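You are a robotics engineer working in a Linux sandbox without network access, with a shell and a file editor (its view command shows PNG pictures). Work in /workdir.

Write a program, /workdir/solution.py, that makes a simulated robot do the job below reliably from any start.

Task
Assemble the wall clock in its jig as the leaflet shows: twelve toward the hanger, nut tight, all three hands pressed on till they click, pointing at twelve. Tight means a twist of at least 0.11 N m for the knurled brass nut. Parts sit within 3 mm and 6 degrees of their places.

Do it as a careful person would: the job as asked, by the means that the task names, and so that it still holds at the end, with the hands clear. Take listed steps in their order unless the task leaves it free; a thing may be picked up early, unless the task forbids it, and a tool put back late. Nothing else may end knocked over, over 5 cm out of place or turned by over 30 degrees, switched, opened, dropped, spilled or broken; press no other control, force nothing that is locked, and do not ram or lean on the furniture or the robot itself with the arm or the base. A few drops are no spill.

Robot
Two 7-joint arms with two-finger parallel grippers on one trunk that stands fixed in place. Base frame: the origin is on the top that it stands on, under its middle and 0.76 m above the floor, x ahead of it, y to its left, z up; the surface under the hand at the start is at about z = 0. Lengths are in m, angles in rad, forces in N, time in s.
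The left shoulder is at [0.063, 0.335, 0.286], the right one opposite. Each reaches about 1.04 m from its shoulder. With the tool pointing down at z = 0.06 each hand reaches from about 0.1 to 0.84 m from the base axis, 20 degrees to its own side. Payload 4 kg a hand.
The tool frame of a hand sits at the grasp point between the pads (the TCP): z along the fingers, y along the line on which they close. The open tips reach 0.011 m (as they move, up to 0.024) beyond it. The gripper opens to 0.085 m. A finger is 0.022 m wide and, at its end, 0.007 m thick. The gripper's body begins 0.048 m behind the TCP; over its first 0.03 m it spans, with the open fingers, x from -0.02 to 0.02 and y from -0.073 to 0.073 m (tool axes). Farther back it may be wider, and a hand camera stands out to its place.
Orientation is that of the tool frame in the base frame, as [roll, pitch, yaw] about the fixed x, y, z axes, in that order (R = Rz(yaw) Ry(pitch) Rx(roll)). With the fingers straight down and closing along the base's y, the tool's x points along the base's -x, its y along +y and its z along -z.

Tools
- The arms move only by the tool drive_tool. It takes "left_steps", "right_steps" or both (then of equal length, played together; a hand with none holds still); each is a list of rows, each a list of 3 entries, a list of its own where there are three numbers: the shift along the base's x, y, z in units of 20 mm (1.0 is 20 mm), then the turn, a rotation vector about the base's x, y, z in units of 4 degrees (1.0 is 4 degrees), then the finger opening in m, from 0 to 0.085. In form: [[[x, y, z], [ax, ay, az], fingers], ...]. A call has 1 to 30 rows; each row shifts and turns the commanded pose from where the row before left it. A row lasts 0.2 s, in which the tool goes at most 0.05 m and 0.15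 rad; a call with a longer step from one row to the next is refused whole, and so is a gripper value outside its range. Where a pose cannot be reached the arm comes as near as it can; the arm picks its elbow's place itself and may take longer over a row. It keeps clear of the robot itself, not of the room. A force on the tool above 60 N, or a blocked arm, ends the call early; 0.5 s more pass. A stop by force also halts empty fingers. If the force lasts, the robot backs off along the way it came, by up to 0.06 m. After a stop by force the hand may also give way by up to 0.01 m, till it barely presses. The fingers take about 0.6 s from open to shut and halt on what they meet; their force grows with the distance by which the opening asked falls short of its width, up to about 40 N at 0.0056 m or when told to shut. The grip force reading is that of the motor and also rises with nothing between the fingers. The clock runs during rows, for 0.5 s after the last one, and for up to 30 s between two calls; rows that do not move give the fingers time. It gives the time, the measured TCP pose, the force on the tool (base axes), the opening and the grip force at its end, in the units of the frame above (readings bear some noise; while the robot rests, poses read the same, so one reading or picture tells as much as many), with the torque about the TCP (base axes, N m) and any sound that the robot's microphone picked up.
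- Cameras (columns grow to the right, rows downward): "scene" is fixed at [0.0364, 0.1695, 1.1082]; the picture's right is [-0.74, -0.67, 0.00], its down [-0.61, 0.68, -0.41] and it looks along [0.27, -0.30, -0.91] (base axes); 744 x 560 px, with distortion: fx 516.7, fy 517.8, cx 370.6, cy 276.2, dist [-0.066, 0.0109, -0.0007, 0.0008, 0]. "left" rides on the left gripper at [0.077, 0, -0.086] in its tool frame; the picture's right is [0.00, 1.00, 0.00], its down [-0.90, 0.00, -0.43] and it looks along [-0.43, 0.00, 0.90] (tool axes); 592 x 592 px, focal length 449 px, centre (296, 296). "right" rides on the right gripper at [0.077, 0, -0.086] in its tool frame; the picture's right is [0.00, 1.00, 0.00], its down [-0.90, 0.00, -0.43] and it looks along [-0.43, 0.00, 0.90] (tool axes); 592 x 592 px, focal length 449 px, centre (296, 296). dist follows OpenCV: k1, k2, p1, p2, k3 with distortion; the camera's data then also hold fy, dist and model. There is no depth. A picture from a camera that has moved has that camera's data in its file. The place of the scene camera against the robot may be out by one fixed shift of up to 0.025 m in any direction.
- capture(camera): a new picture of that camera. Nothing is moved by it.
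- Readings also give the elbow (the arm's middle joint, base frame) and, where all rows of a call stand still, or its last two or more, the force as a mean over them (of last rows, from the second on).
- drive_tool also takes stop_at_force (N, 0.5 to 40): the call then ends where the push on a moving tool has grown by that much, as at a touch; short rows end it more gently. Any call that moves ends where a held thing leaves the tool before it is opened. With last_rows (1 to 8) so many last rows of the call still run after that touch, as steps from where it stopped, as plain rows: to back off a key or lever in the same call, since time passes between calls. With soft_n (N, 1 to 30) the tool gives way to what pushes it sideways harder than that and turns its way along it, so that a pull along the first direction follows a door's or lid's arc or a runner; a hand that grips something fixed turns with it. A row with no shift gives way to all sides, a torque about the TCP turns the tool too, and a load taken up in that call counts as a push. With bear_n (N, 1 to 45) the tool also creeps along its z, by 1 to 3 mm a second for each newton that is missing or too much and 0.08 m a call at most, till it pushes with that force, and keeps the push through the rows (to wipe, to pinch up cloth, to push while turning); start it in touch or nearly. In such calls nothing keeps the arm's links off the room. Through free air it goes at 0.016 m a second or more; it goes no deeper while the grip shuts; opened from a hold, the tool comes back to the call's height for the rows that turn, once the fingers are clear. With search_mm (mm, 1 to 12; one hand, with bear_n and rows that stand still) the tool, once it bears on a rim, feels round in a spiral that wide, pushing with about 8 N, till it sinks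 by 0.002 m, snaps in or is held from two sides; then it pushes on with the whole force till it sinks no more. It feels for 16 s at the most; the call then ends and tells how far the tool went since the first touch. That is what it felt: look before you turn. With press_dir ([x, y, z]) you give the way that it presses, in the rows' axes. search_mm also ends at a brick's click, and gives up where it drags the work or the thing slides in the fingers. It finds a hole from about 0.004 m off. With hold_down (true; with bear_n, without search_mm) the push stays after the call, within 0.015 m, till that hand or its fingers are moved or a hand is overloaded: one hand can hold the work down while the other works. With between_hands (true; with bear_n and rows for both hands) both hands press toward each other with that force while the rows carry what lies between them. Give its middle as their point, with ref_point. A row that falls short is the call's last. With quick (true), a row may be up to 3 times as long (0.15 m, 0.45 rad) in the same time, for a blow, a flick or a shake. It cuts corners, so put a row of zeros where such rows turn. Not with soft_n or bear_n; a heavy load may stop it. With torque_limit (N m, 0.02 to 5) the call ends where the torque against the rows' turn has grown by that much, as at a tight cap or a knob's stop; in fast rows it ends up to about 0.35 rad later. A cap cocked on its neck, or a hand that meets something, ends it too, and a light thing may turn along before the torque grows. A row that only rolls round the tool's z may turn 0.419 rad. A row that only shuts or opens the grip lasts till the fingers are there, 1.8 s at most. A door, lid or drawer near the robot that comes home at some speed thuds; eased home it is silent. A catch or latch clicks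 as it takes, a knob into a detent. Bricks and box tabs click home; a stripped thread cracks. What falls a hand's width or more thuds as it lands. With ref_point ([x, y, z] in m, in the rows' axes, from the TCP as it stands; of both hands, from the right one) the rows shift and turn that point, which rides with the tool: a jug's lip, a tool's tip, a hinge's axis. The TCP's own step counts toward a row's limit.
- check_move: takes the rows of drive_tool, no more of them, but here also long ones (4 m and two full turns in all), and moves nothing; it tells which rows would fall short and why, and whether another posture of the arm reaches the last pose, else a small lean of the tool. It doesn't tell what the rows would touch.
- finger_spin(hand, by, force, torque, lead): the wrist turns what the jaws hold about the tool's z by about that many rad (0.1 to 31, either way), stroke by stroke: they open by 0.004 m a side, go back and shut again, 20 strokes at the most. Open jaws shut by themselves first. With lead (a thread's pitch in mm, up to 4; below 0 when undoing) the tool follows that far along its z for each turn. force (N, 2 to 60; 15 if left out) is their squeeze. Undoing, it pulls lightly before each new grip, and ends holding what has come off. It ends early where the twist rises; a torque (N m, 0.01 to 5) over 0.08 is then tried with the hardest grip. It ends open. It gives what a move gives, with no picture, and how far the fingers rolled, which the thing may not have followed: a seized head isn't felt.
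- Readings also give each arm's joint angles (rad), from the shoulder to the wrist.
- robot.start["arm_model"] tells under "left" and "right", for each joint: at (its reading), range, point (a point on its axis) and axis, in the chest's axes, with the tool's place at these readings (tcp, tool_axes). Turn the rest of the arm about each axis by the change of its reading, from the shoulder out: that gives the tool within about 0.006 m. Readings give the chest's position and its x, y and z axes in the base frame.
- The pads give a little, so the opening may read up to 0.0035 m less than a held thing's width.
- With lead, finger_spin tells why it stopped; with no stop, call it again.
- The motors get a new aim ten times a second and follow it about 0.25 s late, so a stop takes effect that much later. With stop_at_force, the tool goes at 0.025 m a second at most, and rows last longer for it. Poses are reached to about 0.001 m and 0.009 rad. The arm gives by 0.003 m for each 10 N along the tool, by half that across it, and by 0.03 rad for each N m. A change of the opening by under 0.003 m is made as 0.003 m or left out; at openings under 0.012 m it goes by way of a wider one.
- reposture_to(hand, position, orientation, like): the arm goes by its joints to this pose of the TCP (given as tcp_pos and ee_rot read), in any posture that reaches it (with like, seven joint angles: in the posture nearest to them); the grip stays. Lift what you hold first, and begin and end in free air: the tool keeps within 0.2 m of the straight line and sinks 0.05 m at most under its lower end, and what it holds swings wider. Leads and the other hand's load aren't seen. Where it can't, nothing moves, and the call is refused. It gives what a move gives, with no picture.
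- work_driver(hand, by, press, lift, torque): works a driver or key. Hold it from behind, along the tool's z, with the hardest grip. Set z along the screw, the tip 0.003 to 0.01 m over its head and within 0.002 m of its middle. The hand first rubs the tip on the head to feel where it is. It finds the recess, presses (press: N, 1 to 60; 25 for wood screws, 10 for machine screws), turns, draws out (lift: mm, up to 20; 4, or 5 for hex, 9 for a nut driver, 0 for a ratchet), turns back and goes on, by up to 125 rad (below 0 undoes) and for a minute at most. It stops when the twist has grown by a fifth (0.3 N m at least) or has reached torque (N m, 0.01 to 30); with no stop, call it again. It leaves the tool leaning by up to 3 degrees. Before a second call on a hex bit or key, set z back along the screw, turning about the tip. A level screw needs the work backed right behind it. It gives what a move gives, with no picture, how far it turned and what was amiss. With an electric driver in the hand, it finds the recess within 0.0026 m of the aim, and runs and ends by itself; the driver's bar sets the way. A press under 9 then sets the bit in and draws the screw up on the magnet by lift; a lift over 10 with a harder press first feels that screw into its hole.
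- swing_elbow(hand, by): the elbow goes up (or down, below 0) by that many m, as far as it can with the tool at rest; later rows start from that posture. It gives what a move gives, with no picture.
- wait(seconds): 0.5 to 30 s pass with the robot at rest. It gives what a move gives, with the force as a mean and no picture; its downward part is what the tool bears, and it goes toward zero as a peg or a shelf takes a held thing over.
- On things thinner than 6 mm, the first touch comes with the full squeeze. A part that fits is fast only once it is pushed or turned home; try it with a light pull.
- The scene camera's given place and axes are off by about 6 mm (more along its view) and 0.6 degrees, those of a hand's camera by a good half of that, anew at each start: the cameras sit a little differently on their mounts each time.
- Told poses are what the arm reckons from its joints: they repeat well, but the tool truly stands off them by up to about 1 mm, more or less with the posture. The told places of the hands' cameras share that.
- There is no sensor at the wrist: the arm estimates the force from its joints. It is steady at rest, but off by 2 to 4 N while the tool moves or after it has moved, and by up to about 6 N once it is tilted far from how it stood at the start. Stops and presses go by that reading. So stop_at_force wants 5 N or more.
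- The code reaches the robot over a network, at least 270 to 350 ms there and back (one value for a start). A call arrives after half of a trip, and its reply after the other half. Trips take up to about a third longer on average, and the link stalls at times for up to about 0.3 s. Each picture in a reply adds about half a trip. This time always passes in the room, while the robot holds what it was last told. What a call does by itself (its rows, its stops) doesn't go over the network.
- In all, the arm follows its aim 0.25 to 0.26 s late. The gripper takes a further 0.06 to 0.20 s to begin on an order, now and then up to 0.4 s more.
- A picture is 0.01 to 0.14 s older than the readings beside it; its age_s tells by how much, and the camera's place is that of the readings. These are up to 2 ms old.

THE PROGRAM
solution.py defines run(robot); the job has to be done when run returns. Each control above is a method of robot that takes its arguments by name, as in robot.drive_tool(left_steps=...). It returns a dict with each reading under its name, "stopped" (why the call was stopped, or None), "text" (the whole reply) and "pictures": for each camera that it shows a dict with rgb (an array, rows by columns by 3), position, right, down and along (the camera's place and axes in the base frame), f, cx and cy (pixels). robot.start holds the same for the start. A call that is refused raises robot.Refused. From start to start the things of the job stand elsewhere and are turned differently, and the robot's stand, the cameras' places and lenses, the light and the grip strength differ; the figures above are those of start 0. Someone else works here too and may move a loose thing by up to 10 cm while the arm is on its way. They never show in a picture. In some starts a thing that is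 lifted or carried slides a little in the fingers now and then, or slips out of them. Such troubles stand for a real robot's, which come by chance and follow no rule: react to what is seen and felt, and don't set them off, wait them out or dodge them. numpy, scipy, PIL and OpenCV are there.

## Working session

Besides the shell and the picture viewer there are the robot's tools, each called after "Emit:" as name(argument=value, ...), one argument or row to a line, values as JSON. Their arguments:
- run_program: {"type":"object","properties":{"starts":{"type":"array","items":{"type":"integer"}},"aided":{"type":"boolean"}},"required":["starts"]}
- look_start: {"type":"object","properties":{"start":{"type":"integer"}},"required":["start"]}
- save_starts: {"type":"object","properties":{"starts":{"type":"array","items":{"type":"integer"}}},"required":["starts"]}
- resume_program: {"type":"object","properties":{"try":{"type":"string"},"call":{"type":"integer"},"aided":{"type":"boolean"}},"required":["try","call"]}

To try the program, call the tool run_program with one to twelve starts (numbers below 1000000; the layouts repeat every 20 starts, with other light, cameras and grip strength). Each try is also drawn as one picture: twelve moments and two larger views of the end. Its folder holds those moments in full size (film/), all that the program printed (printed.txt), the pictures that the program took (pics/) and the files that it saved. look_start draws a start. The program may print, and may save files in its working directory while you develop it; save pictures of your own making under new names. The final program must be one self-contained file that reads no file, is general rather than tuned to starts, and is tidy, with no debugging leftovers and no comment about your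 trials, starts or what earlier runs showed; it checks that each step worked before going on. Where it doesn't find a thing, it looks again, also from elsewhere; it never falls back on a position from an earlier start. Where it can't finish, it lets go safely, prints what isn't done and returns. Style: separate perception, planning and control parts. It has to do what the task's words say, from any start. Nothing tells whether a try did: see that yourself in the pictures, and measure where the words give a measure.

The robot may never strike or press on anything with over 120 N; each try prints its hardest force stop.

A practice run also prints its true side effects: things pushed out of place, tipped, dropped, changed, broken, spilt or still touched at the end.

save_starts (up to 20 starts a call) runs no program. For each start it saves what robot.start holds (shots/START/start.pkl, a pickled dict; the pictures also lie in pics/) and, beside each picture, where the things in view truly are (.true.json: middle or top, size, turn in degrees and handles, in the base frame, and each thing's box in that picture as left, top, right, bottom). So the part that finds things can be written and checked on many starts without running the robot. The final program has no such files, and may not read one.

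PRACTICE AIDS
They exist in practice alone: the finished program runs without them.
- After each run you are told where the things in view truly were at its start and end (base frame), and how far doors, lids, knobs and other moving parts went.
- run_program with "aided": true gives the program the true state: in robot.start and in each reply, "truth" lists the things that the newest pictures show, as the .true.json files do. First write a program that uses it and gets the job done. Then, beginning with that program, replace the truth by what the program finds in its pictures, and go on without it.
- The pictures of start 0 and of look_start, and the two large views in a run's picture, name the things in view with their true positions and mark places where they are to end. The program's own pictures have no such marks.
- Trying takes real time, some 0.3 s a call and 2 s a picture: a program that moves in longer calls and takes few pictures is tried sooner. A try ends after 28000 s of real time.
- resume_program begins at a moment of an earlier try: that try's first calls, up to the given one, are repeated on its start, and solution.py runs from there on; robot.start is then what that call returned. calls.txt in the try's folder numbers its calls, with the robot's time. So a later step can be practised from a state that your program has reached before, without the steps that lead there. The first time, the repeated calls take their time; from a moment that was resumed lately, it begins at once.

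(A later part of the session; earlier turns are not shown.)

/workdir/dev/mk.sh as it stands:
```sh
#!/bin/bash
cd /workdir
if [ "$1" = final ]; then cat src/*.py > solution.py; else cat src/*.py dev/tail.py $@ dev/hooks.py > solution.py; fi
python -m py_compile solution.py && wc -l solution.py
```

View /workdir/view/a.png

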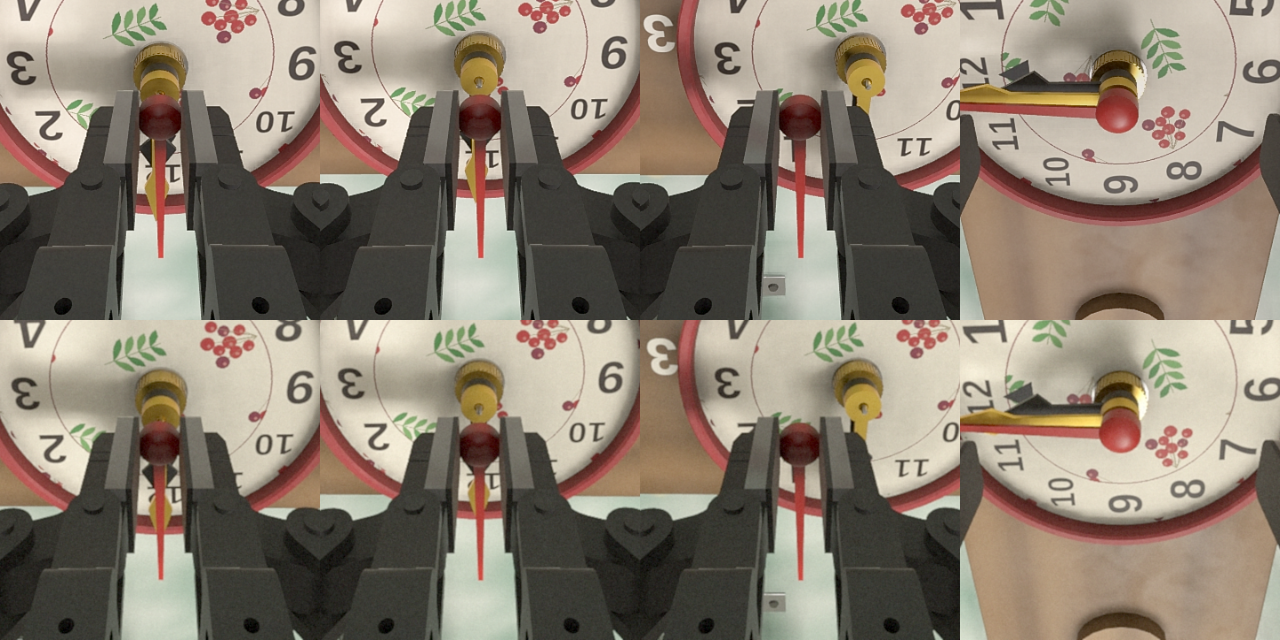

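```bash
cd /workdir; cat dev/x_drop.py; echo ----; cat dev/x_share.py; echo ----; cat dev/x_mix.py; echo; sed -n 1,59p src/c_perception.py; sed -n 312,385p src/c_perception.py
```

```text
_DROPPED=set(); _carry=Assembler.carry
def _dropping(s,goal,via=()):
    part=s.load.part
    rng=np.random.default_rng(int(abs(s.arm.robot.start['left_tcp_pos'][0])*1e5+s.eyes.camera.cast[1]*0)+PARTS.index(part)+_SEED)
    if part in _DROPPED or rng.random()>_SHARE.get(part.name,1): _DROPPED.add(part); return _carry(s,goal,via)
    _DROPPED.add(part)
    route=plan_route(s.arm.aim,goal,s.load.points(),s.scene.relief(),7,via,True); k=max(1,int(len(route)*rng.uniform(0.1,0.92)))
    steps=s.arm.steps_through(route[:k+2],12); w=s.arm.opening
    row=lambda st,o:[(st[:3]/20).tolist(),(st[3:]/(4*DEGREE)).tolist(),o/1000]
    rows=[row(st,w) for st in steps[:-2]]+[row(st,s.load.width+14) for st in steps[-2:]]
    for i in range(0,len(rows),30): s.arm.reply=s.arm.robot.drive_tool(left_steps=rows[i:i+30])
    s.arm.aim=s.arm.pose; s.arm.grip(0); s.eyes.look(); _say('DROP',part.name,'%d/%d'%(k,len(route)),'from',(s.arm.pose@s.load.held)[:3,3],_tr(part))
    s.require_hold()
Assembler.carry=_dropping
_SEED=0; _SHARE={}
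----
_SEED=7; _SHARE={'gasket':0.3,'dial':0.0,'washer':1.0,'nut':0.2,'hour hand':0.15,'minute hand':0.15,'second hand':0.15}
----

_FLIP=set(); _assemble=Assembler.assemble
def _mixed(s):
    rng=np.random.default_rng(int(abs(s.arm.robot.start['left_tcp_pos'][0])*1e5+abs(s.arm.robot.start['pictures']['left']['rgb'][:9,:9].sum()))+_SEED0)
    global _SEED; _SEED=int(rng.integers(1e6))
    _SHARE.update({p.name:0 for p in PARTS})
    if rng.random()<_RINGS:
        _SHARE.update(gasket=1,dial=0.5,washer=1,nut=1); todo=PARTS[:4]
        s.tighten_nut=lambda nut:(s.scene.fastened.add(nut),setattr(NUT,'seat',33))
    else:
        todo=[GASKET,DIAL,HOUR,MINUTE,SECOND]
        for p in PARTS[4:]:
            if rng.random()<0.3: _FLIP.add(p.name)
            else: _SHARE[p.name]=1
    s.helper.stow(); s.arm.go_home(); s.eyes.survey()
    for part in todo:
        try: s.fit_part(part); print('OK',part.name)
        except Trouble as t: print('FAILED',part.name,t); s.recover()
    s.done=PARTS
Assembler.assemble=_mixed
_LIMIT=[1300,900]; _RINGS=0.5; _SEED0=0

# ======================================================================================
# Perception: finding shapes in the hand camera's pictures
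# ======================================================================================

OPPONENT_COLOURS = np.array([[0.33, 0.8, 0.3], [0.33, -0.8, 0.3], [0.33, 0, -0.6]], np.float32)
# Colours as (log red/green, log green/blue) against the dial's face: middle and spread.
COLOURS = {"grey": ((-0.05, -0.1), (0.12, 0.16)), "ivory": ((0, 0), (0.12, 0.25)),
           "yellow": ((0.25, 0.95), (0.16, 0.35)), "red": ((1.0, 0), (0.35, 0.25))}


def edge_field(rgb, blur):
    """Per pixel a complex number: twice the direction across the edge, of size 1 on its crest."""
    channels = cv2.GaussianBlur(rgb @ OPPONENT_COLOURS, (0, 0), blur)
    slope = cv2.Sobel(channels, -1, 1, 0) + 1j * cv2.Sobel(channels, -1, 0, 1)
    power = (np.abs(slope) ** 2).sum(2).astype(np.float32)
    grain = 6 * np.median(power[power > 0]) + 30
    return ((slope ** 2).sum(2) / (cv2.dilate(power, np.ones((5, 5))) + grain)).astype(np.complex64)


def hue(rgb):
    return -np.diff(np.log(rgb + 6.0), axis=-1)


def sample(image, pixels):
    """The image's values at an array of (column, row) places."""
    if np.iscomplexobj(image):
        pair = sample(image[..., None].view(np.float32), pixels)
        return pair[..., 0] + 1j * pair[..., 1]
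    grid = pixels.astype(np.float32).reshape(len(pixels), -1, 2)
    values = cv2.remap(image, grid, None, cv2.INTER_LINEAR, borderMode=cv2.BORDER_REPLICATE)
    return values.reshape(pixels.shape[:-1] + image.shape[2:])


class Camera:
    """What is learnt about the hand camera: its seat on the tool and its colour cast."""

    def __init__(self):
        self.mount = CAMERA_MOUNT
        self.cast = np.array([0.02, 0.06])

    def likeness(self, rgb, colour):
        """From 0 to 1, how like a colour the pixels are; where they glare, that can't be told."""
        middle, spread = COLOURS[colour]
        likeness = np.exp(-0.5 * (((hue(rgb) - self.cast - middle) / spread) ** 2).sum(-1))
        return np.maximum(likeness, 0.4 * (rgb.max(-1) > 245))


class View:
    """A picture, with the tool's pose, the fingers' opening and the dial's pose when it was taken."""

    def __init__(self, picture, tool, opening, camera, dial=None):
        self.rgb = picture["rgb"].astype(np.float32)
        self.focal = picture["f"]
        self.centre = np.array([picture["cx"], picture["cy"]]) - 0.5
        self.tool, self.opening, self.camera, self.dial = tool, opening, camera, dial
        self.edges = edge_field(self.rgb, 0.9)

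    @property
    def pose(self):

def follow_marks(views, face, levels):
    """Where the same marks of the dial's face lie in each picture, and which of them were found."""
    half, cell = 80, 0.4
    flats = []
    for view in views:
        rgb, shown = view.flatten(face, half, cell)
        grey = rgb.mean(2)
        even = cv2.GaussianBlur(grey, (0, 0), 1.0) / (cv2.GaussianBlur(grey, (0, 0), 14) + 10)
        flats.append((np.clip(150 * even, 0, 255).astype(np.uint8), cv2.erode(np.uint8(shown), np.ones((21, 21)))))
    radius = np.hypot(*(np.indices(flats[0][0].shape) * cell - half))
    mask = np.uint8((radius > 12) & (radius < 60)) * flats[0][1]
    marks = cv2.goodFeaturesToTrack(flats[0][0], 80, 0.05, 12, mask=mask, blockSize=9)
    if marks is None:
        return None, np.zeros((len(views), 0), bool)
    pixels, found = [], []
    for view, (flat, shown) in zip(views, flats):
        places, status, error = cv2.calcOpticalFlowPyrLK(flats[0][0], flat, marks, None, maxLevel=levels)
        pixels.append(view.project(apply(face, at_height(places[:, 0] * cell - half, 0))))
        found.append((status[:, 0] > 0) & (error[:, 0] < 12) & (sample(shown, places[:, 0]) > 0))
    return pixels, np.array(found)


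def calibrate(camera, views, face):
    """Correct the camera's seat till all views agree on a level face, whose height is found too.

    Returns that face and the disagreement that is left, in mm.
    """
    def seat(x):
        return nudged(CAMERA_MOUNT, np.r_[x[:2], 0, x[3:] / 200])

    def disagreement(x):
        camera.mount = seat(x)
        rays = np.array([view.rays(p) for view, p in zip(views, pixels)])
        eyes = np.array([view.pose[:3, 3] for view in views])[:, None]
        places = (eyes + rays * (x[2] - eyes[..., 2:]) / rays[..., 2:])[..., :2]
        middle = (places * found[..., None]).sum(0) / np.maximum(found.sum(0), 1)[:, None]
        return (places - middle)[found].ravel()

    x = np.array([0, 0, face[2, 3], 0, 0, 0], float)
    for levels in (4, 2, 1):
        camera.mount = seat(x)
        pixels, found = follow_marks(views, face, levels)
        if found.sum(1).min() < 8:
            return face, np.inf
        x = least_squares(disagreement, x, loss="soft_l1", f_scale=0.2).x
        face = shift(*face[:2, 3], x[2])
    return face, np.median(np.abs(disagreement(x)))


def printed_dial(view, pose):
    """The dial's shape together with the edges of its print, as a view shows them."""
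    half, cell = 68, 0.4
    rgb, shown = view.flatten(pose @ shift(z=5), half, cell)
    field = edge_field(rgb, 1.2)
    crests = cv2.Canny(np.uint8(cv2.GaussianBlur(rgb, (0, 0), 1.2)), 40, 90, L2gradient=True) > 0
    rows, columns = np.nonzero(crests & shown & (np.abs(field) > 0.7))
    places, across = np.c_[columns, rows] * cell - half, np.angle(field[rows, columns]) / 2
    keep = (np.hypot(*places.T) > 14) & (np.hypot(*places.T) < 66)
    shape = dial_shape()
    for place, angle in list(zip(places[keep], across[keep]))[::max(1, keep.sum() // 700)]:
        run = 0.7 * np.array([-np.sin(angle), np.cos(angle)])
        shape.edge(np.array([place - run, place + run]), 5)
    return shape


def colour_cast(view, dial):
    """The hue that the dial's ivory face takes in this camera."""
    return np.median(hue(sample(view.rgb, view.project(apply(dial, DIAL.shape.core)))), axis=0)
```

```bash
cd /workdir; cat > dev/x_share.py <<'E'
_SEED=23; _SHARE={'gasket':0.15,'dial':0.15,'washer':0.5,'nut':0.3,'hour hand':0.4,'minute hand':0.4,'second hand':0.55}
_LIMIT=[1480,700]
E
dev/mk.sh dev/x_drop.py dev/x_share.py
```

```text
2109 solution.py
```

Emit:
run_program(
  starts=[872,873,874,875,876,877,878,879,880,881,883,890],
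  aided=true,
)

```text
start 872: the program ran to its end; ended at 810 s after 294 calls; force stops 0; side effects: none; picture: runs/047_start872/film.png
truly, at the start (base frame, m): rubber gasket middle [0.307, -0.055, 0.054], turned -90.0 degrees; berry clock dial middle [0.255, 0.28, 0.057], turned -55.0 degrees; steel washer middle [0.307, -0.12, 0.053], turned -90.0 degrees; knurled brass nut middle [0.307, -0.182, 0.054], turned -90.0 degrees; hour hand middle [0.21, -0.055, 0.057], turned -90.0 degrees; minute hand middle [0.221, -0.119, 0.057], turned -90.0 degrees; second hand middle [0.221, -0.182, 0.058], turned -90.0 degrees; drying box plug middle [0.37, -0.498, 0.16], turned 180.0 degrees; drying box knob middle [0.444, -0.304, 0.08], turned to -35.0 degrees (shut -35.0, open 35.0); leaflet middle [0.591, -0.167, 0.373], turned -89.0 degrees; drying box cord middle [0.421, -0.44, 0.031]; drying box door middle [0.451, -0.126, 0.127], turned to 0.0 degrees (shut 0.0, open 110.0); press screw middle [0.67, 0.269, 0.203], turned to 0.0 degrees (shut 0.0, open 1620.0); clock movement middle [0.268, 0.08, 0.066], turned -90.0 degrees; press ram middle [0.67, 0.25, 0.101], slid to 0.0 (shut 0.0, open 0.036); clock work board middle [0.255, 0.08, 0.03], turned -90.0 degrees
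truly, at the end (base frame, m): berry clock dial middle [0.255, 0.081, 0.067], turned -89.0 degrees; steel washer middle [0.255, 0.08, 0.066], turned -92.0 degrees; knurled brass nut middle [0.255, 0.08, 0.071], turned -107.0 degrees; hour hand middle [0.273, 0.08, 0.079], turned -90.0 degrees; minute hand middle [0.283, 0.081, 0.085], turned -89.0 degrees; second hand middle [0.284, 0.08, 0.092], turned -90.0 degrees; clock work board middle [0.255, 0.08, 0.03], turned -90.0 degrees; leaflet middle [0.591, -0.167, 0.373], turned -89.0 degrees; drying box door middle [0.451, -0.126, 0.127], turned to 0.0 degrees (shut 0.0, open 110.0)
truly, parts that move: drying box knob turns from -35 (shut) to 35 (open) degrees: -35 at the start, -35 to -35 on the way, -35 at the end; drying box door turns from 0 (shut) to 110 (open) degrees: 0 at the start, 0 to 0 on the way, 0 at the end; press screw turns from 0 (shut) to 1620 (open) degrees: 0 at the start, 0 to 0 on the way, 0 at the end; press ram slides from 0 (shut) to 36 (open) mm: 0 at the start, 0 to 0 on the way, 0 at the end; press plate slides from 0 (shut) to 14 (open) mm: -0 at the start, -0 to -0 on the way, -0 at the end; kitchen scale tare button slides from 0 (shut) to 2 (open) mm: -0 at the start, -0 to -0 on the way, -0 at the end
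The clock is assembled.

start 873: the program ran to its end; ended at 1132 s after 415 calls; force stops 0; side effects: none; picture: runs/047_start873/film.png
truly, at the start (base frame, m): rubber gasket middle [0.357, -0.105, 0.054], turned -90.0 degrees; berry clock dial middle [0.305, 0.23, 0.057], turned -55.0 degrees; steel washer middle [0.357, -0.17, 0.053], turned -90.0 degrees; knurled brass nut middle [0.357, -0.232, 0.054], turned -90.0 degrees; hour hand middle [0.26, -0.105, 0.057], turned -90.0 degrees; minute hand middle [0.271, -0.169, 0.057], turned -90.0 degrees; second hand middle [0.271, -0.232, 0.058], turned -90.0 degrees; leaflet middle [0.63, -0.215, 0.373], turned -90.0 degrees; drying box plug middle [0.42, -0.548, 0.16], turned 180.0 degrees; drying box door middle [0.501, -0.176, 0.127], turned to 0.0 degrees (shut 0.0, open 110.0); drying box knob middle [0.494, -0.354, 0.08], turned to -35.0 degrees (shut -35.0, open 35.0); press screw middle [0.72, 0.219, 0.203], turned to 0.0 degrees (shut 0.0, open 1620.0); drying box cord middle [0.471, -0.49, 0.031]; press ram middle [0.72, 0.2, 0.101], slid to 0.0 (shut 0.0, open 0.036); clock movement middle [0.318, 0.03, 0.066], turned -90.0 degrees; press plate middle [0.72, 0.2, 0.069], slid to -0.0 (shut 0.0, open 0.014)
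truly, at the end (base frame, m): berry clock dial middle [0.305, 0.03, 0.067], turned -88.0 degrees; steel washer middle [0.305, 0.03, 0.066], turned -93.0 degrees; knurled brass nut middle [0.305, 0.03, 0.071], turned 172.0 degrees; hour hand middle [0.322, 0.03, 0.079], turned -89.0 degrees; minute hand middle [0.333, 0.03, 0.085], turned -90.0 degrees; second hand middle [0.333, 0.03, 0.092], turned -91.0 degrees; clock work board middle [0.305, 0.03, 0.03], turned -90.0 degrees; leaflet middle [0.63, -0.215, 0.373], turned -90.0 degrees; drying box door middle [0.501, -0.176, 0.127], turned to 0.0 degrees (shut 0.0, open 110.0)
truly, parts that move: drying box door turns from 0 (shut) to 110 (open) degrees: 0 at the start, 0 to 0 on the way, 0 at the end; drying box knob turns from -35 (shut) to 35 (open) degrees: -35 at the start, -35 to -35 on the way, -35 at the end; press screw turns from 0 (shut) to 1620 (open) degrees: 0 at the start, 0 to 0 on the way, 0 at the end; press ram slides from 0 (shut) to 36 (open) mm: 0 at the start, 0 to 0 on the way, 0 at the end; press plate slides from 0 (shut) to 14 (open) mm: -0 at the start, -0 to -0 on the way, -0 at the end; kitchen scale tare button slides from 0 (shut) to 2 (open) mm: -0 at the start, -0 to -0 on the way, -0 at the end
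The clock is assembled.

start 874: the program ran to its end; ended at 1508 s after 522 calls; force stops 0; side effects: none; picture: runs/047_start874/film.png
truly, at the start (base frame, m): rubber gasket middle [0.307, -0.005, 0.054], turned -90.0 degrees; berry clock dial middle [0.255, 0.33, 0.057], turned -55.0 degrees; steel washer middle [0.307, -0.07, 0.053], turned -90.0 degrees; knurled brass nut middle [0.307, -0.132, 0.054], turned -90.0 degrees; hour hand middle [0.21, -0.005, 0.057], turned -90.0 degrees; minute hand middle [0.221, -0.069, 0.057], turned -90.0 degrees; second hand middle [0.221, -0.132, 0.058], turned -90.0 degrees; leaflet middle [0.573, -0.113, 0.373], turned -90.0 degrees; drying box door middle [0.451, -0.076, 0.127], turned to 0.0 degrees (shut 0.0, open 110.0); press screw middle [0.67, 0.319, 0.203], turned to 0.0 degrees (shut 0.0, open 1620.0); drying box knob middle [0.444, -0.254, 0.08], turned to -35.0 degrees (shut -35.0, open 35.0); drying box plug middle [0.37, -0.448, 0.16], turned 180.0 degrees; clock movement middle [0.268, 0.13, 0.066], turned -90.0 degrees; clock work board middle [0.255, 0.13, 0.03], turned -90.0 degrees; press plate middle [0.67, 0.3, 0.069], slid to -0.0 (shut 0.0, open 0.014); drying box cord middle [0.421, -0.39, 0.031]
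truly, at the end (base frame, m): berry clock dial middle [0.255, 0.13, 0.067], turned -90.0 degrees; steel washer middle [0.255, 0.13, 0.066], turned -166.0 degrees; knurled brass nut middle [0.255, 0.13, 0.071], turned -107.0 degrees; hour hand middle [0.273, 0.131, 0.079], turned -88.0 degrees; minute hand middle [0.281, 0.085, 0.07], turned -80.0 degrees; second hand middle [0.221, -0.132, 0.058], turned -90.0 degrees; clock movement middle [0.268, 0.13, 0.066], turned -89.0 degrees; clock work board middle [0.255, 0.13, 0.03], turned -90.0 degrees; drying box door middle [0.451, -0.076, 0.127], turned to 0.0 degrees (shut 0.0, open 110.0); drying box knob middle [0.444, -0.254, 0.08], turned to -35.0 degrees (shut -35.0, open 35.0); leaflet middle [0.573, -0.113, 0.373], turned -90.0 degrees; mixing cup middle [0.382, 0.508, 0.035], turned -90.0 degrees
truly, parts that move: drying box door turns from 0 (shut) to 110 (open) degrees: 0 at the start, 0 to 0 on the way, 0 at the end; press screw turns from 0 (shut) to 1620 (open) degrees: 0 at the start, 0 to 0 on the way, 0 at the end; drying box knob turns from -35 (shut) to 35 (open) degrees: -35 at the start, -35 to -35 on the way, -35 at the end; press plate slides from 0 (shut) to 14 (open) mm: -0 at the start, -0 to -0 on the way, -0 at the end; kitchen scale tare button slides from 0 (shut) to 2 (open) mm: -0 at the start, -0 to -0 on the way, -0 at the end
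out of time

start 875: the program ran to its end; ended at 1103 s after 385 calls; force stops 0; side effects: none; picture: runs/047_start875/film.png
truly, at the start (base frame, m): rubber gasket middle [0.357, -0.005, 0.054], turned -90.0 degrees; berry clock dial middle [0.305, 0.33, 0.057], turned -55.0 degrees; steel washer middle [0.357, -0.07, 0.053], turned -90.0 degrees; knurled brass nut middle [0.357, -0.132, 0.054], turned -90.0 degrees; hour hand middle [0.26, -0.005, 0.057], turned -90.0 degrees; minute hand middle [0.271, -0.069, 0.057], turned -90.0 degrees; second hand middle [0.271, -0.132, 0.058], turned -90.0 degrees; drying box door middle [0.501, -0.076, 0.127], turned to 0.0 degrees (shut 0.0, open 110.0); leaflet middle [0.63, -0.115, 0.373], turned -90.0 degrees; drying box knob middle [0.494, -0.254, 0.08], turned to -35.0 degrees (shut -35.0, open 35.0); drying box plug middle [0.42, -0.448, 0.16], turned 180.0 degrees; clock movement middle [0.318, 0.13, 0.066], turned -90.0 degrees; drying box cord middle [0.471, -0.39, 0.031]; clock work board middle [0.305, 0.13, 0.03], turned -90.0 degrees; press screw middle [0.72, 0.319, 0.203], turned to 0.0 degrees (shut 0.0, open 1620.0); press ram middle [0.72, 0.3, 0.101], slid to 0.0 (shut 0.0, open 0.036)
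truly, at the end (base frame, m): berry clock dial middle [0.304, 0.131, 0.067], turned -90.0 degrees; steel washer middle [0.304, 0.131, 0.066], turned -92.0 degrees; knurled brass nut middle [0.305, 0.13, 0.071], turned -113.0 degrees; hour hand middle [0.322, 0.131, 0.079], turned -89.0 degrees; minute hand middle [0.333, 0.131, 0.085], turned -88.0 degrees; second hand middle [0.333, 0.131, 0.092], turned -90.0 degrees; clock work board middle [0.305, 0.13, 0.03], turned -90.0 degrees; drying box door middle [0.501, -0.076, 0.127], turned to 0.0 degrees (shut 0.0, open 110.0); leaflet middle [0.63, -0.115, 0.373], turned -90.0 degrees
truly, parts that move: drying box door turns from 0 (shut) to 110 (open) degrees: 0 at the start, 0 to 0 on the way, 0 at the end; drying box knob turns from -35 (shut) to 35 (open) degrees: -35 at the start, -35 to -35 on the way, -35 at the end; press screw turns from 0 (shut) to 1620 (open) degrees: 0 at the start, 0 to 0 on the way, 0 at the end; press ram slides from 0 (shut) to 36 (open) mm: 0 at the start, 0 to 0 on the way, 0 at the end; press plate slides from 0 (shut) to 14 (open) mm: -0 at the start, -0 to -0 on the way, -0 at the end
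The clock is assembled.

start 876: the program ran to its end; ended at 920 s after 345 calls; force stops 0; side effects: none; picture: runs/047_start876/film.png
truly, at the start (base frame, m): rubber gasket middle [0.307, -0.005, 0.054], turned -90.0 degrees; berry clock dial middle [0.255, 0.33, 0.057], turned -55.0 degrees; steel washer middle [0.307, -0.07, 0.053], turned -90.0 degrees; knurled brass nut middle [0.307, -0.132, 0.054], turned -90.0 degrees; hour hand middle [0.21, -0.005, 0.057], turned -90.0 degrees; minute hand middle [0.221, -0.069, 0.057], turned -90.0 degrees; second hand middle [0.221, -0.132, 0.058], turned -90.0 degrees; leaflet middle [0.58, -0.115, 0.373], turned -90.0 degrees; drying box knob middle [0.444, -0.254, 0.08], turned to -35.0 degrees (shut -35.0, open 35.0); drying box door middle [0.451, -0.076, 0.127], turned to 0.0 degrees (shut 0.0, open 110.0); drying box plug middle [0.37, -0.448, 0.16], turned 180.0 degrees; drying box cord middle [0.421, -0.39, 0.031]; clock movement middle [0.268, 0.13, 0.066], turned -90.0 degrees; clock work board middle [0.255, 0.13, 0.03], turned -90.0 degrees; press screw middle [0.67, 0.319, 0.203], turned to 0.0 degrees (shut 0.0, open 1620.0)
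truly, at the end (base frame, m): berry clock dial middle [0.255, 0.13, 0.067], turned -90.0 degrees; steel washer middle [0.255, 0.13, 0.066], turned -124.0 degrees; knurled brass nut middle [0.255, 0.13, 0.071], turned -112.0 degrees; hour hand middle [0.273, 0.13, 0.079], turned -91.0 degrees; minute hand middle [0.283, 0.129, 0.085], turned -91.0 degrees; second hand middle [0.284, 0.13, 0.092], turned -90.0 degrees; clock work board middle [0.255, 0.13, 0.03], turned -90.0 degrees; drying box door middle [0.451, -0.076, 0.127], turned to 0.0 degrees (shut 0.0, open 110.0); leaflet middle [0.58, -0.115, 0.373], turned -90.0 degrees
truly, parts that move: drying box knob turns from -35 (shut) to 35 (open) degrees: -35 at the start, -35 to -35 on the way, -35 at the end; drying box door turns from 0 (shut) to 110 (open) degrees: 0 at the start, 0 to 0 on the way, 0 at the end; press screw turns from 0 (shut) to 1620 (open) degrees: 0 at the start, 0 to 0 on the way, 0 at the end; press ram slides from 0 (shut) to 36 (open) mm: 0 at the start, 0 to 0 on the way, 0 at the end; kitchen scale tare button slides from 0 (shut) to 2 (open) mm: -0 at the start, -0 to -0 on the way, -0 at the end; press plate slides from 0 (shut) to 14 (open) mm: -0 at the start, -0 to -0 on the way, -0 at the end
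The clock is assembled.

start 877: the program ran to its end; ended at 1019 s after 360 calls; force stops 0; side effects: none; picture: runs/047_start877/film.png
truly, at the start (base frame, m): rubber gasket middle [0.307, -0.005, 0.054], turned -90.0 degrees; berry clock dial middle [0.255, 0.33, 0.057], turned -55.0 degrees; steel washer middle [0.307, -0.07, 0.053], turned -90.0 degrees; knurled brass nut middle [0.307, -0.132, 0.054], turned -90.0 degrees; hour hand middle [0.21, -0.005, 0.057], turned -90.0 degrees; minute hand middle [0.221, -0.069, 0.057], turned -90.0 degrees; second hand middle [0.221, -0.132, 0.058], turned -90.0 degrees; leaflet middle [0.58, -0.115, 0.373], turned -90.0 degrees; drying box knob middle [0.444, -0.254, 0.08], turned to -35.0 degrees (shut -35.0, open 35.0); drying box door middle [0.451, -0.076, 0.127], turned to 0.0 degrees (shut 0.0, open 110.0); drying box plug middle [0.37, -0.448, 0.16], turned 180.0 degrees; clock movement middle [0.268, 0.13, 0.066], turned -90.0 degrees; press screw middle [0.67, 0.319, 0.203], turned to 0.0 degrees (shut 0.0, open 1620.0); clock work board middle [0.255, 0.13, 0.03], turned -90.0 degrees; drying box cord middle [0.421, -0.39, 0.031]; press ram middle [0.67, 0.3, 0.101], slid to 0.0 (shut 0.0, open 0.036)
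truly, at the end (base frame, m): berry clock dial middle [0.255, 0.131, 0.067], turned -90.0 degrees; steel washer middle [0.255, 0.131, 0.066], turned -93.0 degrees; knurled brass nut middle [0.255, 0.13, 0.071], turned -108.0 degrees; hour hand middle [0.272, 0.13, 0.079], turned -90.0 degrees; minute hand middle [0.283, 0.13, 0.085], turned -91.0 degrees; second hand middle [0.283, 0.13, 0.092], turned -91.0 degrees; clock work board middle [0.255, 0.13, 0.03], turned -90.0 degrees; drying box door middle [0.451, -0.076, 0.127], turned to 0.0 degrees (shut 0.0, open 110.0); leaflet middle [0.58, -0.115, 0.373], turned -90.0 degrees
truly, parts that move: drying box knob turns from -35 (shut) to 35 (open) degrees: -35 at the start, -35 to -35 on the way, -35 at the end; drying box door turns from 0 (shut) to 110 (open) degrees: 0 at the start, 0 to 0 on the way, 0 at the end; press screw turns from 0 (shut) to 1620 (open) degrees: 0 at the start, 0 to 0 on the way, 0 at the end; press ram slides from 0 (shut) to 36 (open) mm: 0 at the start, 0 to 0 on the way, 0 at the end; press plate slides from 0 (shut) to 14 (open) mm: -0 at the start, -0 to -0 on the way, -0 at the end; kitchen scale tare button slides from 0 (shut) to 2 (open) mm: -0 at the start, -0 to -0 on the way, -0 at the end; drying box fan turns from 0 (shut) to 360 (open) degrees: 0 at the start, 0 to 0 on the way, 0 at the end
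The clock is assembled.

start 878: the program ran to its end; ended at 1481 s after 485 calls; force stops 0; side effects: none; picture: runs/047_start878/film.png
truly, at the start (base frame, m): rubber gasket middle [0.307, -0.005, 0.054], turned -90.0 degrees; berry clock dial middle [0.255, 0.33, 0.057], turned -55.0 degrees; steel washer middle [0.307, -0.07, 0.053], turned -90.0 degrees; knurled brass nut middle [0.307, -0.132, 0.054], turned -90.0 degrees; hour hand middle [0.21, -0.005, 0.057], turned -90.0 degrees; minute hand middle [0.221, -0.069, 0.057], turned -90.0 degrees; second hand middle [0.221, -0.132, 0.058], turned -90.0 degrees; leaflet middle [0.58, -0.115, 0.373], turned -90.0 degrees; drying box knob middle [0.444, -0.254, 0.08], turned to -35.0 degrees (shut -35.0, open 35.0); drying box door middle [0.451, -0.076, 0.127], turned to 0.0 degrees (shut 0.0, open 110.0); drying box plug middle [0.37, -0.448, 0.16], turned 180.0 degrees; press screw middle [0.67, 0.319, 0.203], turned to 0.0 degrees (shut 0.0, open 1620.0); clock movement middle [0.268, 0.13, 0.066], turned -90.0 degrees; drying box cord middle [0.421, -0.39, 0.031]; clock work board middle [0.255, 0.13, 0.03], turned -90.0 degrees; press ram middle [0.67, 0.3, 0.101], slid to 0.0 (shut 0.0, open 0.036)
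truly, at the end (base frame, m): berry clock dial middle [0.255, 0.129, 0.067], turned -90.0 degrees; steel washer middle [0.255, 0.13, 0.066], turned -93.0 degrees; knurled brass nut middle [0.255, 0.129, 0.071], turned -107.0 degrees; hour hand middle [0.272, 0.129, 0.079], turned -91.0 degrees; minute hand middle [0.3, 0.265, 0.043], turned 99.0 degrees; second hand middle [0.221, -0.132, 0.058], turned -90.0 degrees; clock movement middle [0.268, 0.129, 0.066], turned -90.0 degrees; clock work board middle [0.255, 0.13, 0.03], turned -90.0 degrees; drying box door middle [0.451, -0.076, 0.127], turned to 0.0 degrees (shut 0.0, open 110.0); leaflet middle [0.58, -0.115, 0.373], turned -90.0 degrees
truly, parts that move: drying box knob turns from -35 (shut) to 35 (open) degrees: -35 at the start, -35 to -35 on the way, -35 at the end; drying box door turns from 0 (shut) to 110 (open) degrees: 0 at the start, 0 to 0 on the way, 0 at the end; press screw turns from 0 (shut) to 1620 (open) degrees: 0 at the start, 0 to 0 on the way, 0 at the end; press ram slides from 0 (shut) to 36 (open) mm: 0 at the start, 0 to 0 on the way, 0 at the end; press plate slides from 0 (shut) to 14 (open) mm: -0 at the start, -0 to -0 on the way, -0 at the end
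out of time

start 879: the program ran to its end; ended at 1486 s after 601 calls; force stops 0; side effects: none; picture: runs/047_start879/film.png
truly, at the start (base frame, m): rubber gasket middle [0.307, -0.005, 0.054], turned -90.0 degrees; berry clock dial middle [0.255, 0.33, 0.057], turned -55.0 degrees; steel washer middle [0.307, -0.07, 0.053], turned -90.0 degrees; knurled brass nut middle [0.307, -0.132, 0.054], turned -90.0 degrees; hour hand middle [0.21, -0.005, 0.057], turned -90.0 degrees; minute hand middle [0.221, -0.069, 0.057], turned -90.0 degrees; second hand middle [0.221, -0.132, 0.058], turned -90.0 degrees; leaflet middle [0.587, -0.112, 0.373], turned -92.0 degrees; drying box knob middle [0.444, -0.254, 0.08], turned to -35.0 degrees (shut -35.0, open 35.0); drying box plug middle [0.37, -0.448, 0.16], turned 180.0 degrees; drying box door middle [0.451, -0.076, 0.127], turned to 0.0 degrees (shut 0.0, open 110.0); drying box cord middle [0.421, -0.39, 0.031]; press screw middle [0.67, 0.319, 0.203], turned to 0.0 degrees (shut 0.0, open 1620.0); clock movement middle [0.268, 0.13, 0.066], turned -90.0 degrees; press ram middle [0.67, 0.3, 0.101], slid to 0.0 (shut 0.0, open 0.036); clock work board middle [0.255, 0.13, 0.03], turned -90.0 degrees
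truly, at the end (base frame, m): berry clock dial middle [0.256, 0.131, 0.067], turned -89.0 degrees; steel washer middle [0.241, 0.099, 0.066], turned -98.0 degrees; knurled brass nut middle [0.307, -0.132, 0.054], turned -90.0 degrees; hour hand middle [0.211, -0.005, 0.057], turned -90.0 degrees; minute hand middle [0.221, -0.069, 0.057], turned -90.0 degrees; second hand middle [0.221, -0.132, 0.058], turned -90.0 degrees; clock movement middle [0.269, 0.13, 0.066], turned -90.0 degrees; clock work board middle [0.255, 0.13, 0.03], turned -90.0 degrees; leaflet middle [0.587, -0.112, 0.373], turned -92.0 degrees; drying box door middle [0.451, -0.076, 0.127], turned to 0.0 degrees (shut 0.0, open 110.0)
truly, parts that move: drying box knob turns from -35 (shut) to 35 (open) degrees: -35 at the start, -35 to -35 on the way, -35 at the end; drying box door turns from 0 (shut) to 110 (open) degrees: 0 at the start, 0 to 0 on the way, 0 at the end; press screw turns from 0 (shut) to 1620 (open) degrees: 0 at the start, 0 to 0 on the way, 0 at the end; press ram slides from 0 (shut) to 36 (open) mm: 0 at the start, 0 to 0 on the way, 0 at the end; press plate slides from 0 (shut) to 14 (open) mm: -0 at the start, -0 to -0 on the way, -0 at the end; kitchen scale tare button slides from 0 (shut) to 2 (open) mm: -0 at the start, -0 to -0 on the way, -0 at the end
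out of time

start 880: the program ran to its end; ended at 983 s after 374 calls; force stops 0; side effects: none; picture: runs/047_start880/film.png
truly, at the start (base frame, m): rubber gasket middle [0.357, -0.055, 0.054], turned -90.0 degrees; berry clock dial middle [0.305, 0.28, 0.057], turned -55.0 degrees; steel washer middle [0.357, -0.12, 0.053], turned -90.0 degrees; knurled brass nut middle [0.357, -0.182, 0.054], turned -90.0 degrees; hour hand middle [0.26, -0.055, 0.057], turned -90.0 degrees; minute hand middle [0.271, -0.119, 0.057], turned -90.0 degrees; second hand middle [0.271, -0.182, 0.058], turned -90.0 degrees; leaflet middle [0.63, -0.165, 0.373], turned -90.0 degrees; drying box door middle [0.501, -0.126, 0.127], turned to 0.0 degrees (shut 0.0, open 110.0); drying box knob middle [0.494, -0.304, 0.08], turned to -35.0 degrees (shut -35.0, open 35.0); clock movement middle [0.318, 0.08, 0.066], turned -90.0 degrees; clock work board middle [0.305, 0.08, 0.03], turned -90.0 degrees; drying box cord middle [0.471, -0.44, 0.031]; press screw middle [0.72, 0.269, 0.203], turned to 0.0 degrees (shut 0.0, open 1620.0)
truly, at the end (base frame, m): berry clock dial middle [0.305, 0.081, 0.067], turned -91.0 degrees; steel washer middle [0.304, 0.081, 0.066], turned 148.0 degrees; knurled brass nut middle [0.305, 0.08, 0.071], turned 176.0 degrees; hour hand middle [0.322, 0.08, 0.079], turned -90.0 degrees; minute hand middle [0.333, 0.08, 0.085], turned -90.0 degrees; second hand middle [0.333, 0.08, 0.092], turned -91.0 degrees; clock work board middle [0.305, 0.08, 0.03], turned -90.0 degrees; drying box door middle [0.501, -0.126, 0.127], turned to 0.0 degrees (shut 0.0, open 110.0); leaflet middle [0.63, -0.165, 0.373], turned -90.0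 degrees
truly, parts that move: drying box door turns from 0 (shut) to 110 (open) degrees: 0 at the start, 0 to 0 on the way, 0 at the end; drying box knob turns from -35 (shut) to 35 (open) degrees: -35 at the start, -35 to -35 on the way, -35 at the end; press screw turns from 0 (shut) to 1620 (open) degrees: 0 at the start, 0 to 0 on the way, 0 at the end; press ram slides from 0 (shut) to 36 (open) mm: 0 at the start, 0 to 0 on the way, 0 at the end; kitchen scale tare button slides from 0 (shut) to 2 (open) mm: -0 at the start, -0 to -0 on the way, -0 at the end; press plate slides from 0 (shut) to 14 (open) mm: -0 at the start, -0 to -0 on the way, -0 at the end
The clock is assembled.

start 881: the program ran to its end; ended at 1482 s after 454 calls; force stops 0; side effects: none; picture: runs/047_start881/film.png
truly, at the start (base frame, m): rubber gasket middle [0.357, -0.005, 0.054], turned -90.0 degrees; berry clock dial middle [0.305, 0.33, 0.057], turned -55.0 degrees; steel washer middle [0.357, -0.07, 0.053], turned -90.0 degrees; knurled brass nut middle [0.357, -0.132, 0.054], turned -90.0 degrees; hour hand middle [0.26, -0.005, 0.057], turned -90.0 degrees; minute hand middle [0.271, -0.069, 0.057], turned -90.0 degrees; second hand middle [0.271, -0.132, 0.058], turned -90.0 degrees; drying box knob middle [0.494, -0.254, 0.08], turned to -35.0 degrees (shut -35.0, open 35.0); drying box door middle [0.501, -0.076, 0.127], turned to 0.0 degrees (shut 0.0, open 110.0); leaflet middle [0.63, -0.115, 0.373], turned -90.0 degrees; drying box plug middle [0.42, -0.448, 0.16], turned 180.0 degrees; press screw middle [0.72, 0.319, 0.203], turned to 0.0 degrees (shut 0.0, open 1620.0); press ram middle [0.72, 0.3, 0.101], slid to 0.0 (shut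 0.0, open 0.036); clock movement middle [0.318, 0.13, 0.066], turned -90.0 degrees; drying box cord middle [0.471, -0.39, 0.031]; press plate middle [0.72, 0.3, 0.069], slid to -0.0 (shut 0.0, open 0.014)
truly, at the end (base frame, m): berry clock dial middle [0.305, 0.13, 0.067], turned -91.0 degrees; steel washer middle [0.305, 0.13, 0.066], turned -95.0 degrees; knurled brass nut middle [0.305, 0.13, 0.071], turned 151.0 degrees; hour hand middle [0.357, 0.27, 0.043], turned 90.0 degrees; minute hand middle [0.271, -0.069, 0.057], turned -90.0 degrees; second hand middle [0.271, -0.132, 0.058], turned -90.0 degrees; clock movement middle [0.318, 0.13, 0.066], turned -91.0 degrees; clock work board middle [0.305, 0.13, 0.03], turned -90.0 degrees; drying box door middle [0.501, -0.076, 0.127], turned to 0.0 degrees (shut 0.0, open 110.0); leaflet middle [0.63, -0.115, 0.373], turned -90.0 degrees; drying box knob middle [0.494, -0.254, 0.08], turned to -35.0 degrees (shut -35.0, open 35.0); mixing cup middle [0.432, 0.508, 0.035], turned -90.0 degrees
truly, parts that move: drying box knob turns from -35 (shut) to 35 (open) degrees: -35 at the start, -35 to -35 on the way, -35 at the end; drying box door turns from 0 (shut) to 110 (open) degrees: 0 at the start, 0 to 0 on the way, 0 at the end; press screw turns from 0 (shut) to 1620 (open) degrees: 0 at the start, 0 to 0 on the way, 0 at the end; press ram slides from 0 (shut) to 36 (open) mm: 0 at the start, 0 to 0 on the way, 0 at the end; press plate slides from 0 (shut) to 14 (open) mm: -0 at the start, -0 to -0 on the way, -0 at the end; kitchen scale tare button slides from 0 (shut) to 2 (open) mm: -0 at the start, -0 to -0 on the way, -0 at the end
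out of time

start 883: the program ran to its end; ended at 1028 s after 369 calls; force stops 0; side effects: none; picture: runs/047_start883/film.png
truly, at the start (base frame, m): rubber gasket middle [0.307, -0.055, 0.054], turned -90.0 degrees; berry clock dial middle [0.255, 0.28, 0.057], turned -55.0 degrees; steel washer middle [0.307, -0.12, 0.053], turned -90.0 degrees; knurled brass nut middle [0.307, -0.182, 0.054], turned -90.0 degrees; hour hand middle [0.21, -0.055, 0.057], turned -90.0 degrees; minute hand middle [0.221, -0.119, 0.057], turned -90.0 degrees; second hand middle [0.221, -0.182, 0.058], turned -90.0 degrees; leaflet middle [0.58, -0.165, 0.373], turned -90.0 degrees; drying box door middle [0.451, -0.126, 0.127], turned to 0.0 degrees (shut 0.0, open 110.0); drying box knob middle [0.444, -0.304, 0.08], turned to -35.0 degrees (shut -35.0, open 35.0); drying box plug middle [0.37, -0.498, 0.16], turned 180.0 degrees; press screw middle [0.67, 0.269, 0.203], turned to 0.0 degrees (shut 0.0, open 1620.0); drying box cord middle [0.421, -0.44, 0.031]; clock movement middle [0.268, 0.08, 0.066], turned -90.0 degrees; press ram middle [0.67, 0.25, 0.101], slid to 0.0 (shut 0.0, open 0.036); clock work board middle [0.255, 0.08, 0.03], turned -90.0 degrees
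truly, at the end (base frame, m): berry clock dial middle [0.256, 0.081, 0.067], turned -91.0 degrees; steel washer middle [0.255, 0.081, 0.066], turned -94.0 degrees; knurled brass nut middle [0.255, 0.08, 0.071], turned -107.0 degrees; hour hand middle [0.273, 0.08, 0.079], turned -92.0 degrees; minute hand middle [0.283, 0.079, 0.085], turned -93.0 degrees; second hand middle [0.284, 0.08, 0.092], turned -90.0 degrees; clock work board middle [0.255, 0.08, 0.03], turned -90.0 degrees; leaflet middle [0.58, -0.165, 0.373], turned -90.0 degrees; drying box door middle [0.451, -0.126, 0.127], turned to 0.0 degrees (shut 0.0, open 110.0)
truly, parts that move: drying box door turns from 0 (shut) to 110 (open) degrees: 0 at the start, 0 to 0 on the way, 0 at the end; drying box knob turns from -35 (shut) to 35 (open) degrees: -35 at the start, -35 to -35 on the way, -35 at the end; press screw turns from 0 (shut) to 1620 (open) degrees: 0 at the start, 0 to 0 on the way, 0 at the end; press ram slides from 0 (shut) to 36 (open) mm: 0 at the start, 0 to 0 on the way, 0 at the end; press plate slides from 0 (shut) to 14 (open) mm: -0 at the start, -0 to -0 on the way, -0 at the end; kitchen scale tare button slides from 0 (shut) to 2 (open) mm: -0 at the start, -0 to -0 on the way, -0 at the end
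The clock is assembled.

start 890: the program ran to its end; ended at 1098 s after 402 calls; force stops 0; side effects: none; picture: runs/047_start890/film.png
truly, at the start (base frame, m): rubber gasket middle [0.357, -0.055, 0.054], turned -90.0 degrees; berry clock dial middle [0.305, 0.28, 0.057], turned -55.0 degrees; steel washer middle [0.357, -0.12, 0.053], turned -90.0 degrees; knurled brass nut middle [0.357, -0.182, 0.054], turned -90.0 degrees; hour hand middle [0.26, -0.055, 0.057], turned -90.0 degrees; minute hand middle [0.271, -0.119, 0.057], turned -90.0 degrees; second hand middle [0.271, -0.182, 0.058], turned -90.0 degrees; leaflet middle [0.63, -0.165, 0.373], turned -90.0 degrees; drying box door middle [0.501, -0.126, 0.127], turned to 0.0 degrees (shut 0.0, open 110.0); drying box plug middle [0.42, -0.498, 0.16], turned 180.0 degrees; drying box knob middle [0.494, -0.304, 0.08], turned to -35.0 degrees (shut -35.0, open 35.0); clock movement middle [0.318, 0.08, 0.066], turned -90.0 degrees; press screw middle [0.72, 0.269, 0.203], turned to 0.0 degrees (shut 0.0, open 1620.0); clock work board middle [0.305, 0.08, 0.03], turned -90.0 degrees; drying box cord middle [0.471, -0.44, 0.031]; press ram middle [0.72, 0.25, 0.101], slid to 0.0 (shut 0.0, open 0.036)
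truly, at the end (base frame, m): berry clock dial middle [0.306, 0.08, 0.067], turned -89.0 degrees; steel washer middle [0.305, 0.079, 0.066], turned -88.0 degrees; knurled brass nut middle [0.306, 0.08, 0.071], turned -111.0 degrees; hour hand middle [0.323, 0.08, 0.079], turned -90.0 degrees; minute hand middle [0.334, 0.08, 0.085], turned -89.0 degrees; second hand middle [0.334, 0.08, 0.092], turned -89.0 degrees; clock work board middle [0.305, 0.08, 0.03], turned -90.0 degrees; drying box door middle [0.501, -0.126, 0.127], turned to 0.0 degrees (shut 0.0, open 110.0); leaflet middle [0.63, -0.165, 0.373], turned -90.0 degrees
truly, parts that move: drying box door turns from 0 (shut) to 110 (open) degrees: 0 at the start, 0 to 0 on the way, 0 at the end; drying box knob turns from -35 (shut) to 35 (open) degrees: -35 at the start, -35 to -35 on the way, -35 at the end; press screw turns from 0 (shut) to 1620 (open) degrees: 0 at the start, 0 to 0 on the way, 0 at the end; press ram slides from 0 (shut) to 36 (open) mm: 0 at the start, 0 to 0 on the way, 0 at the end; press plate slides from 0 (shut) to 14 (open) mm: -0 at the start, -0 to -0 on the way, -0 at the end
The clock is assembled.
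```

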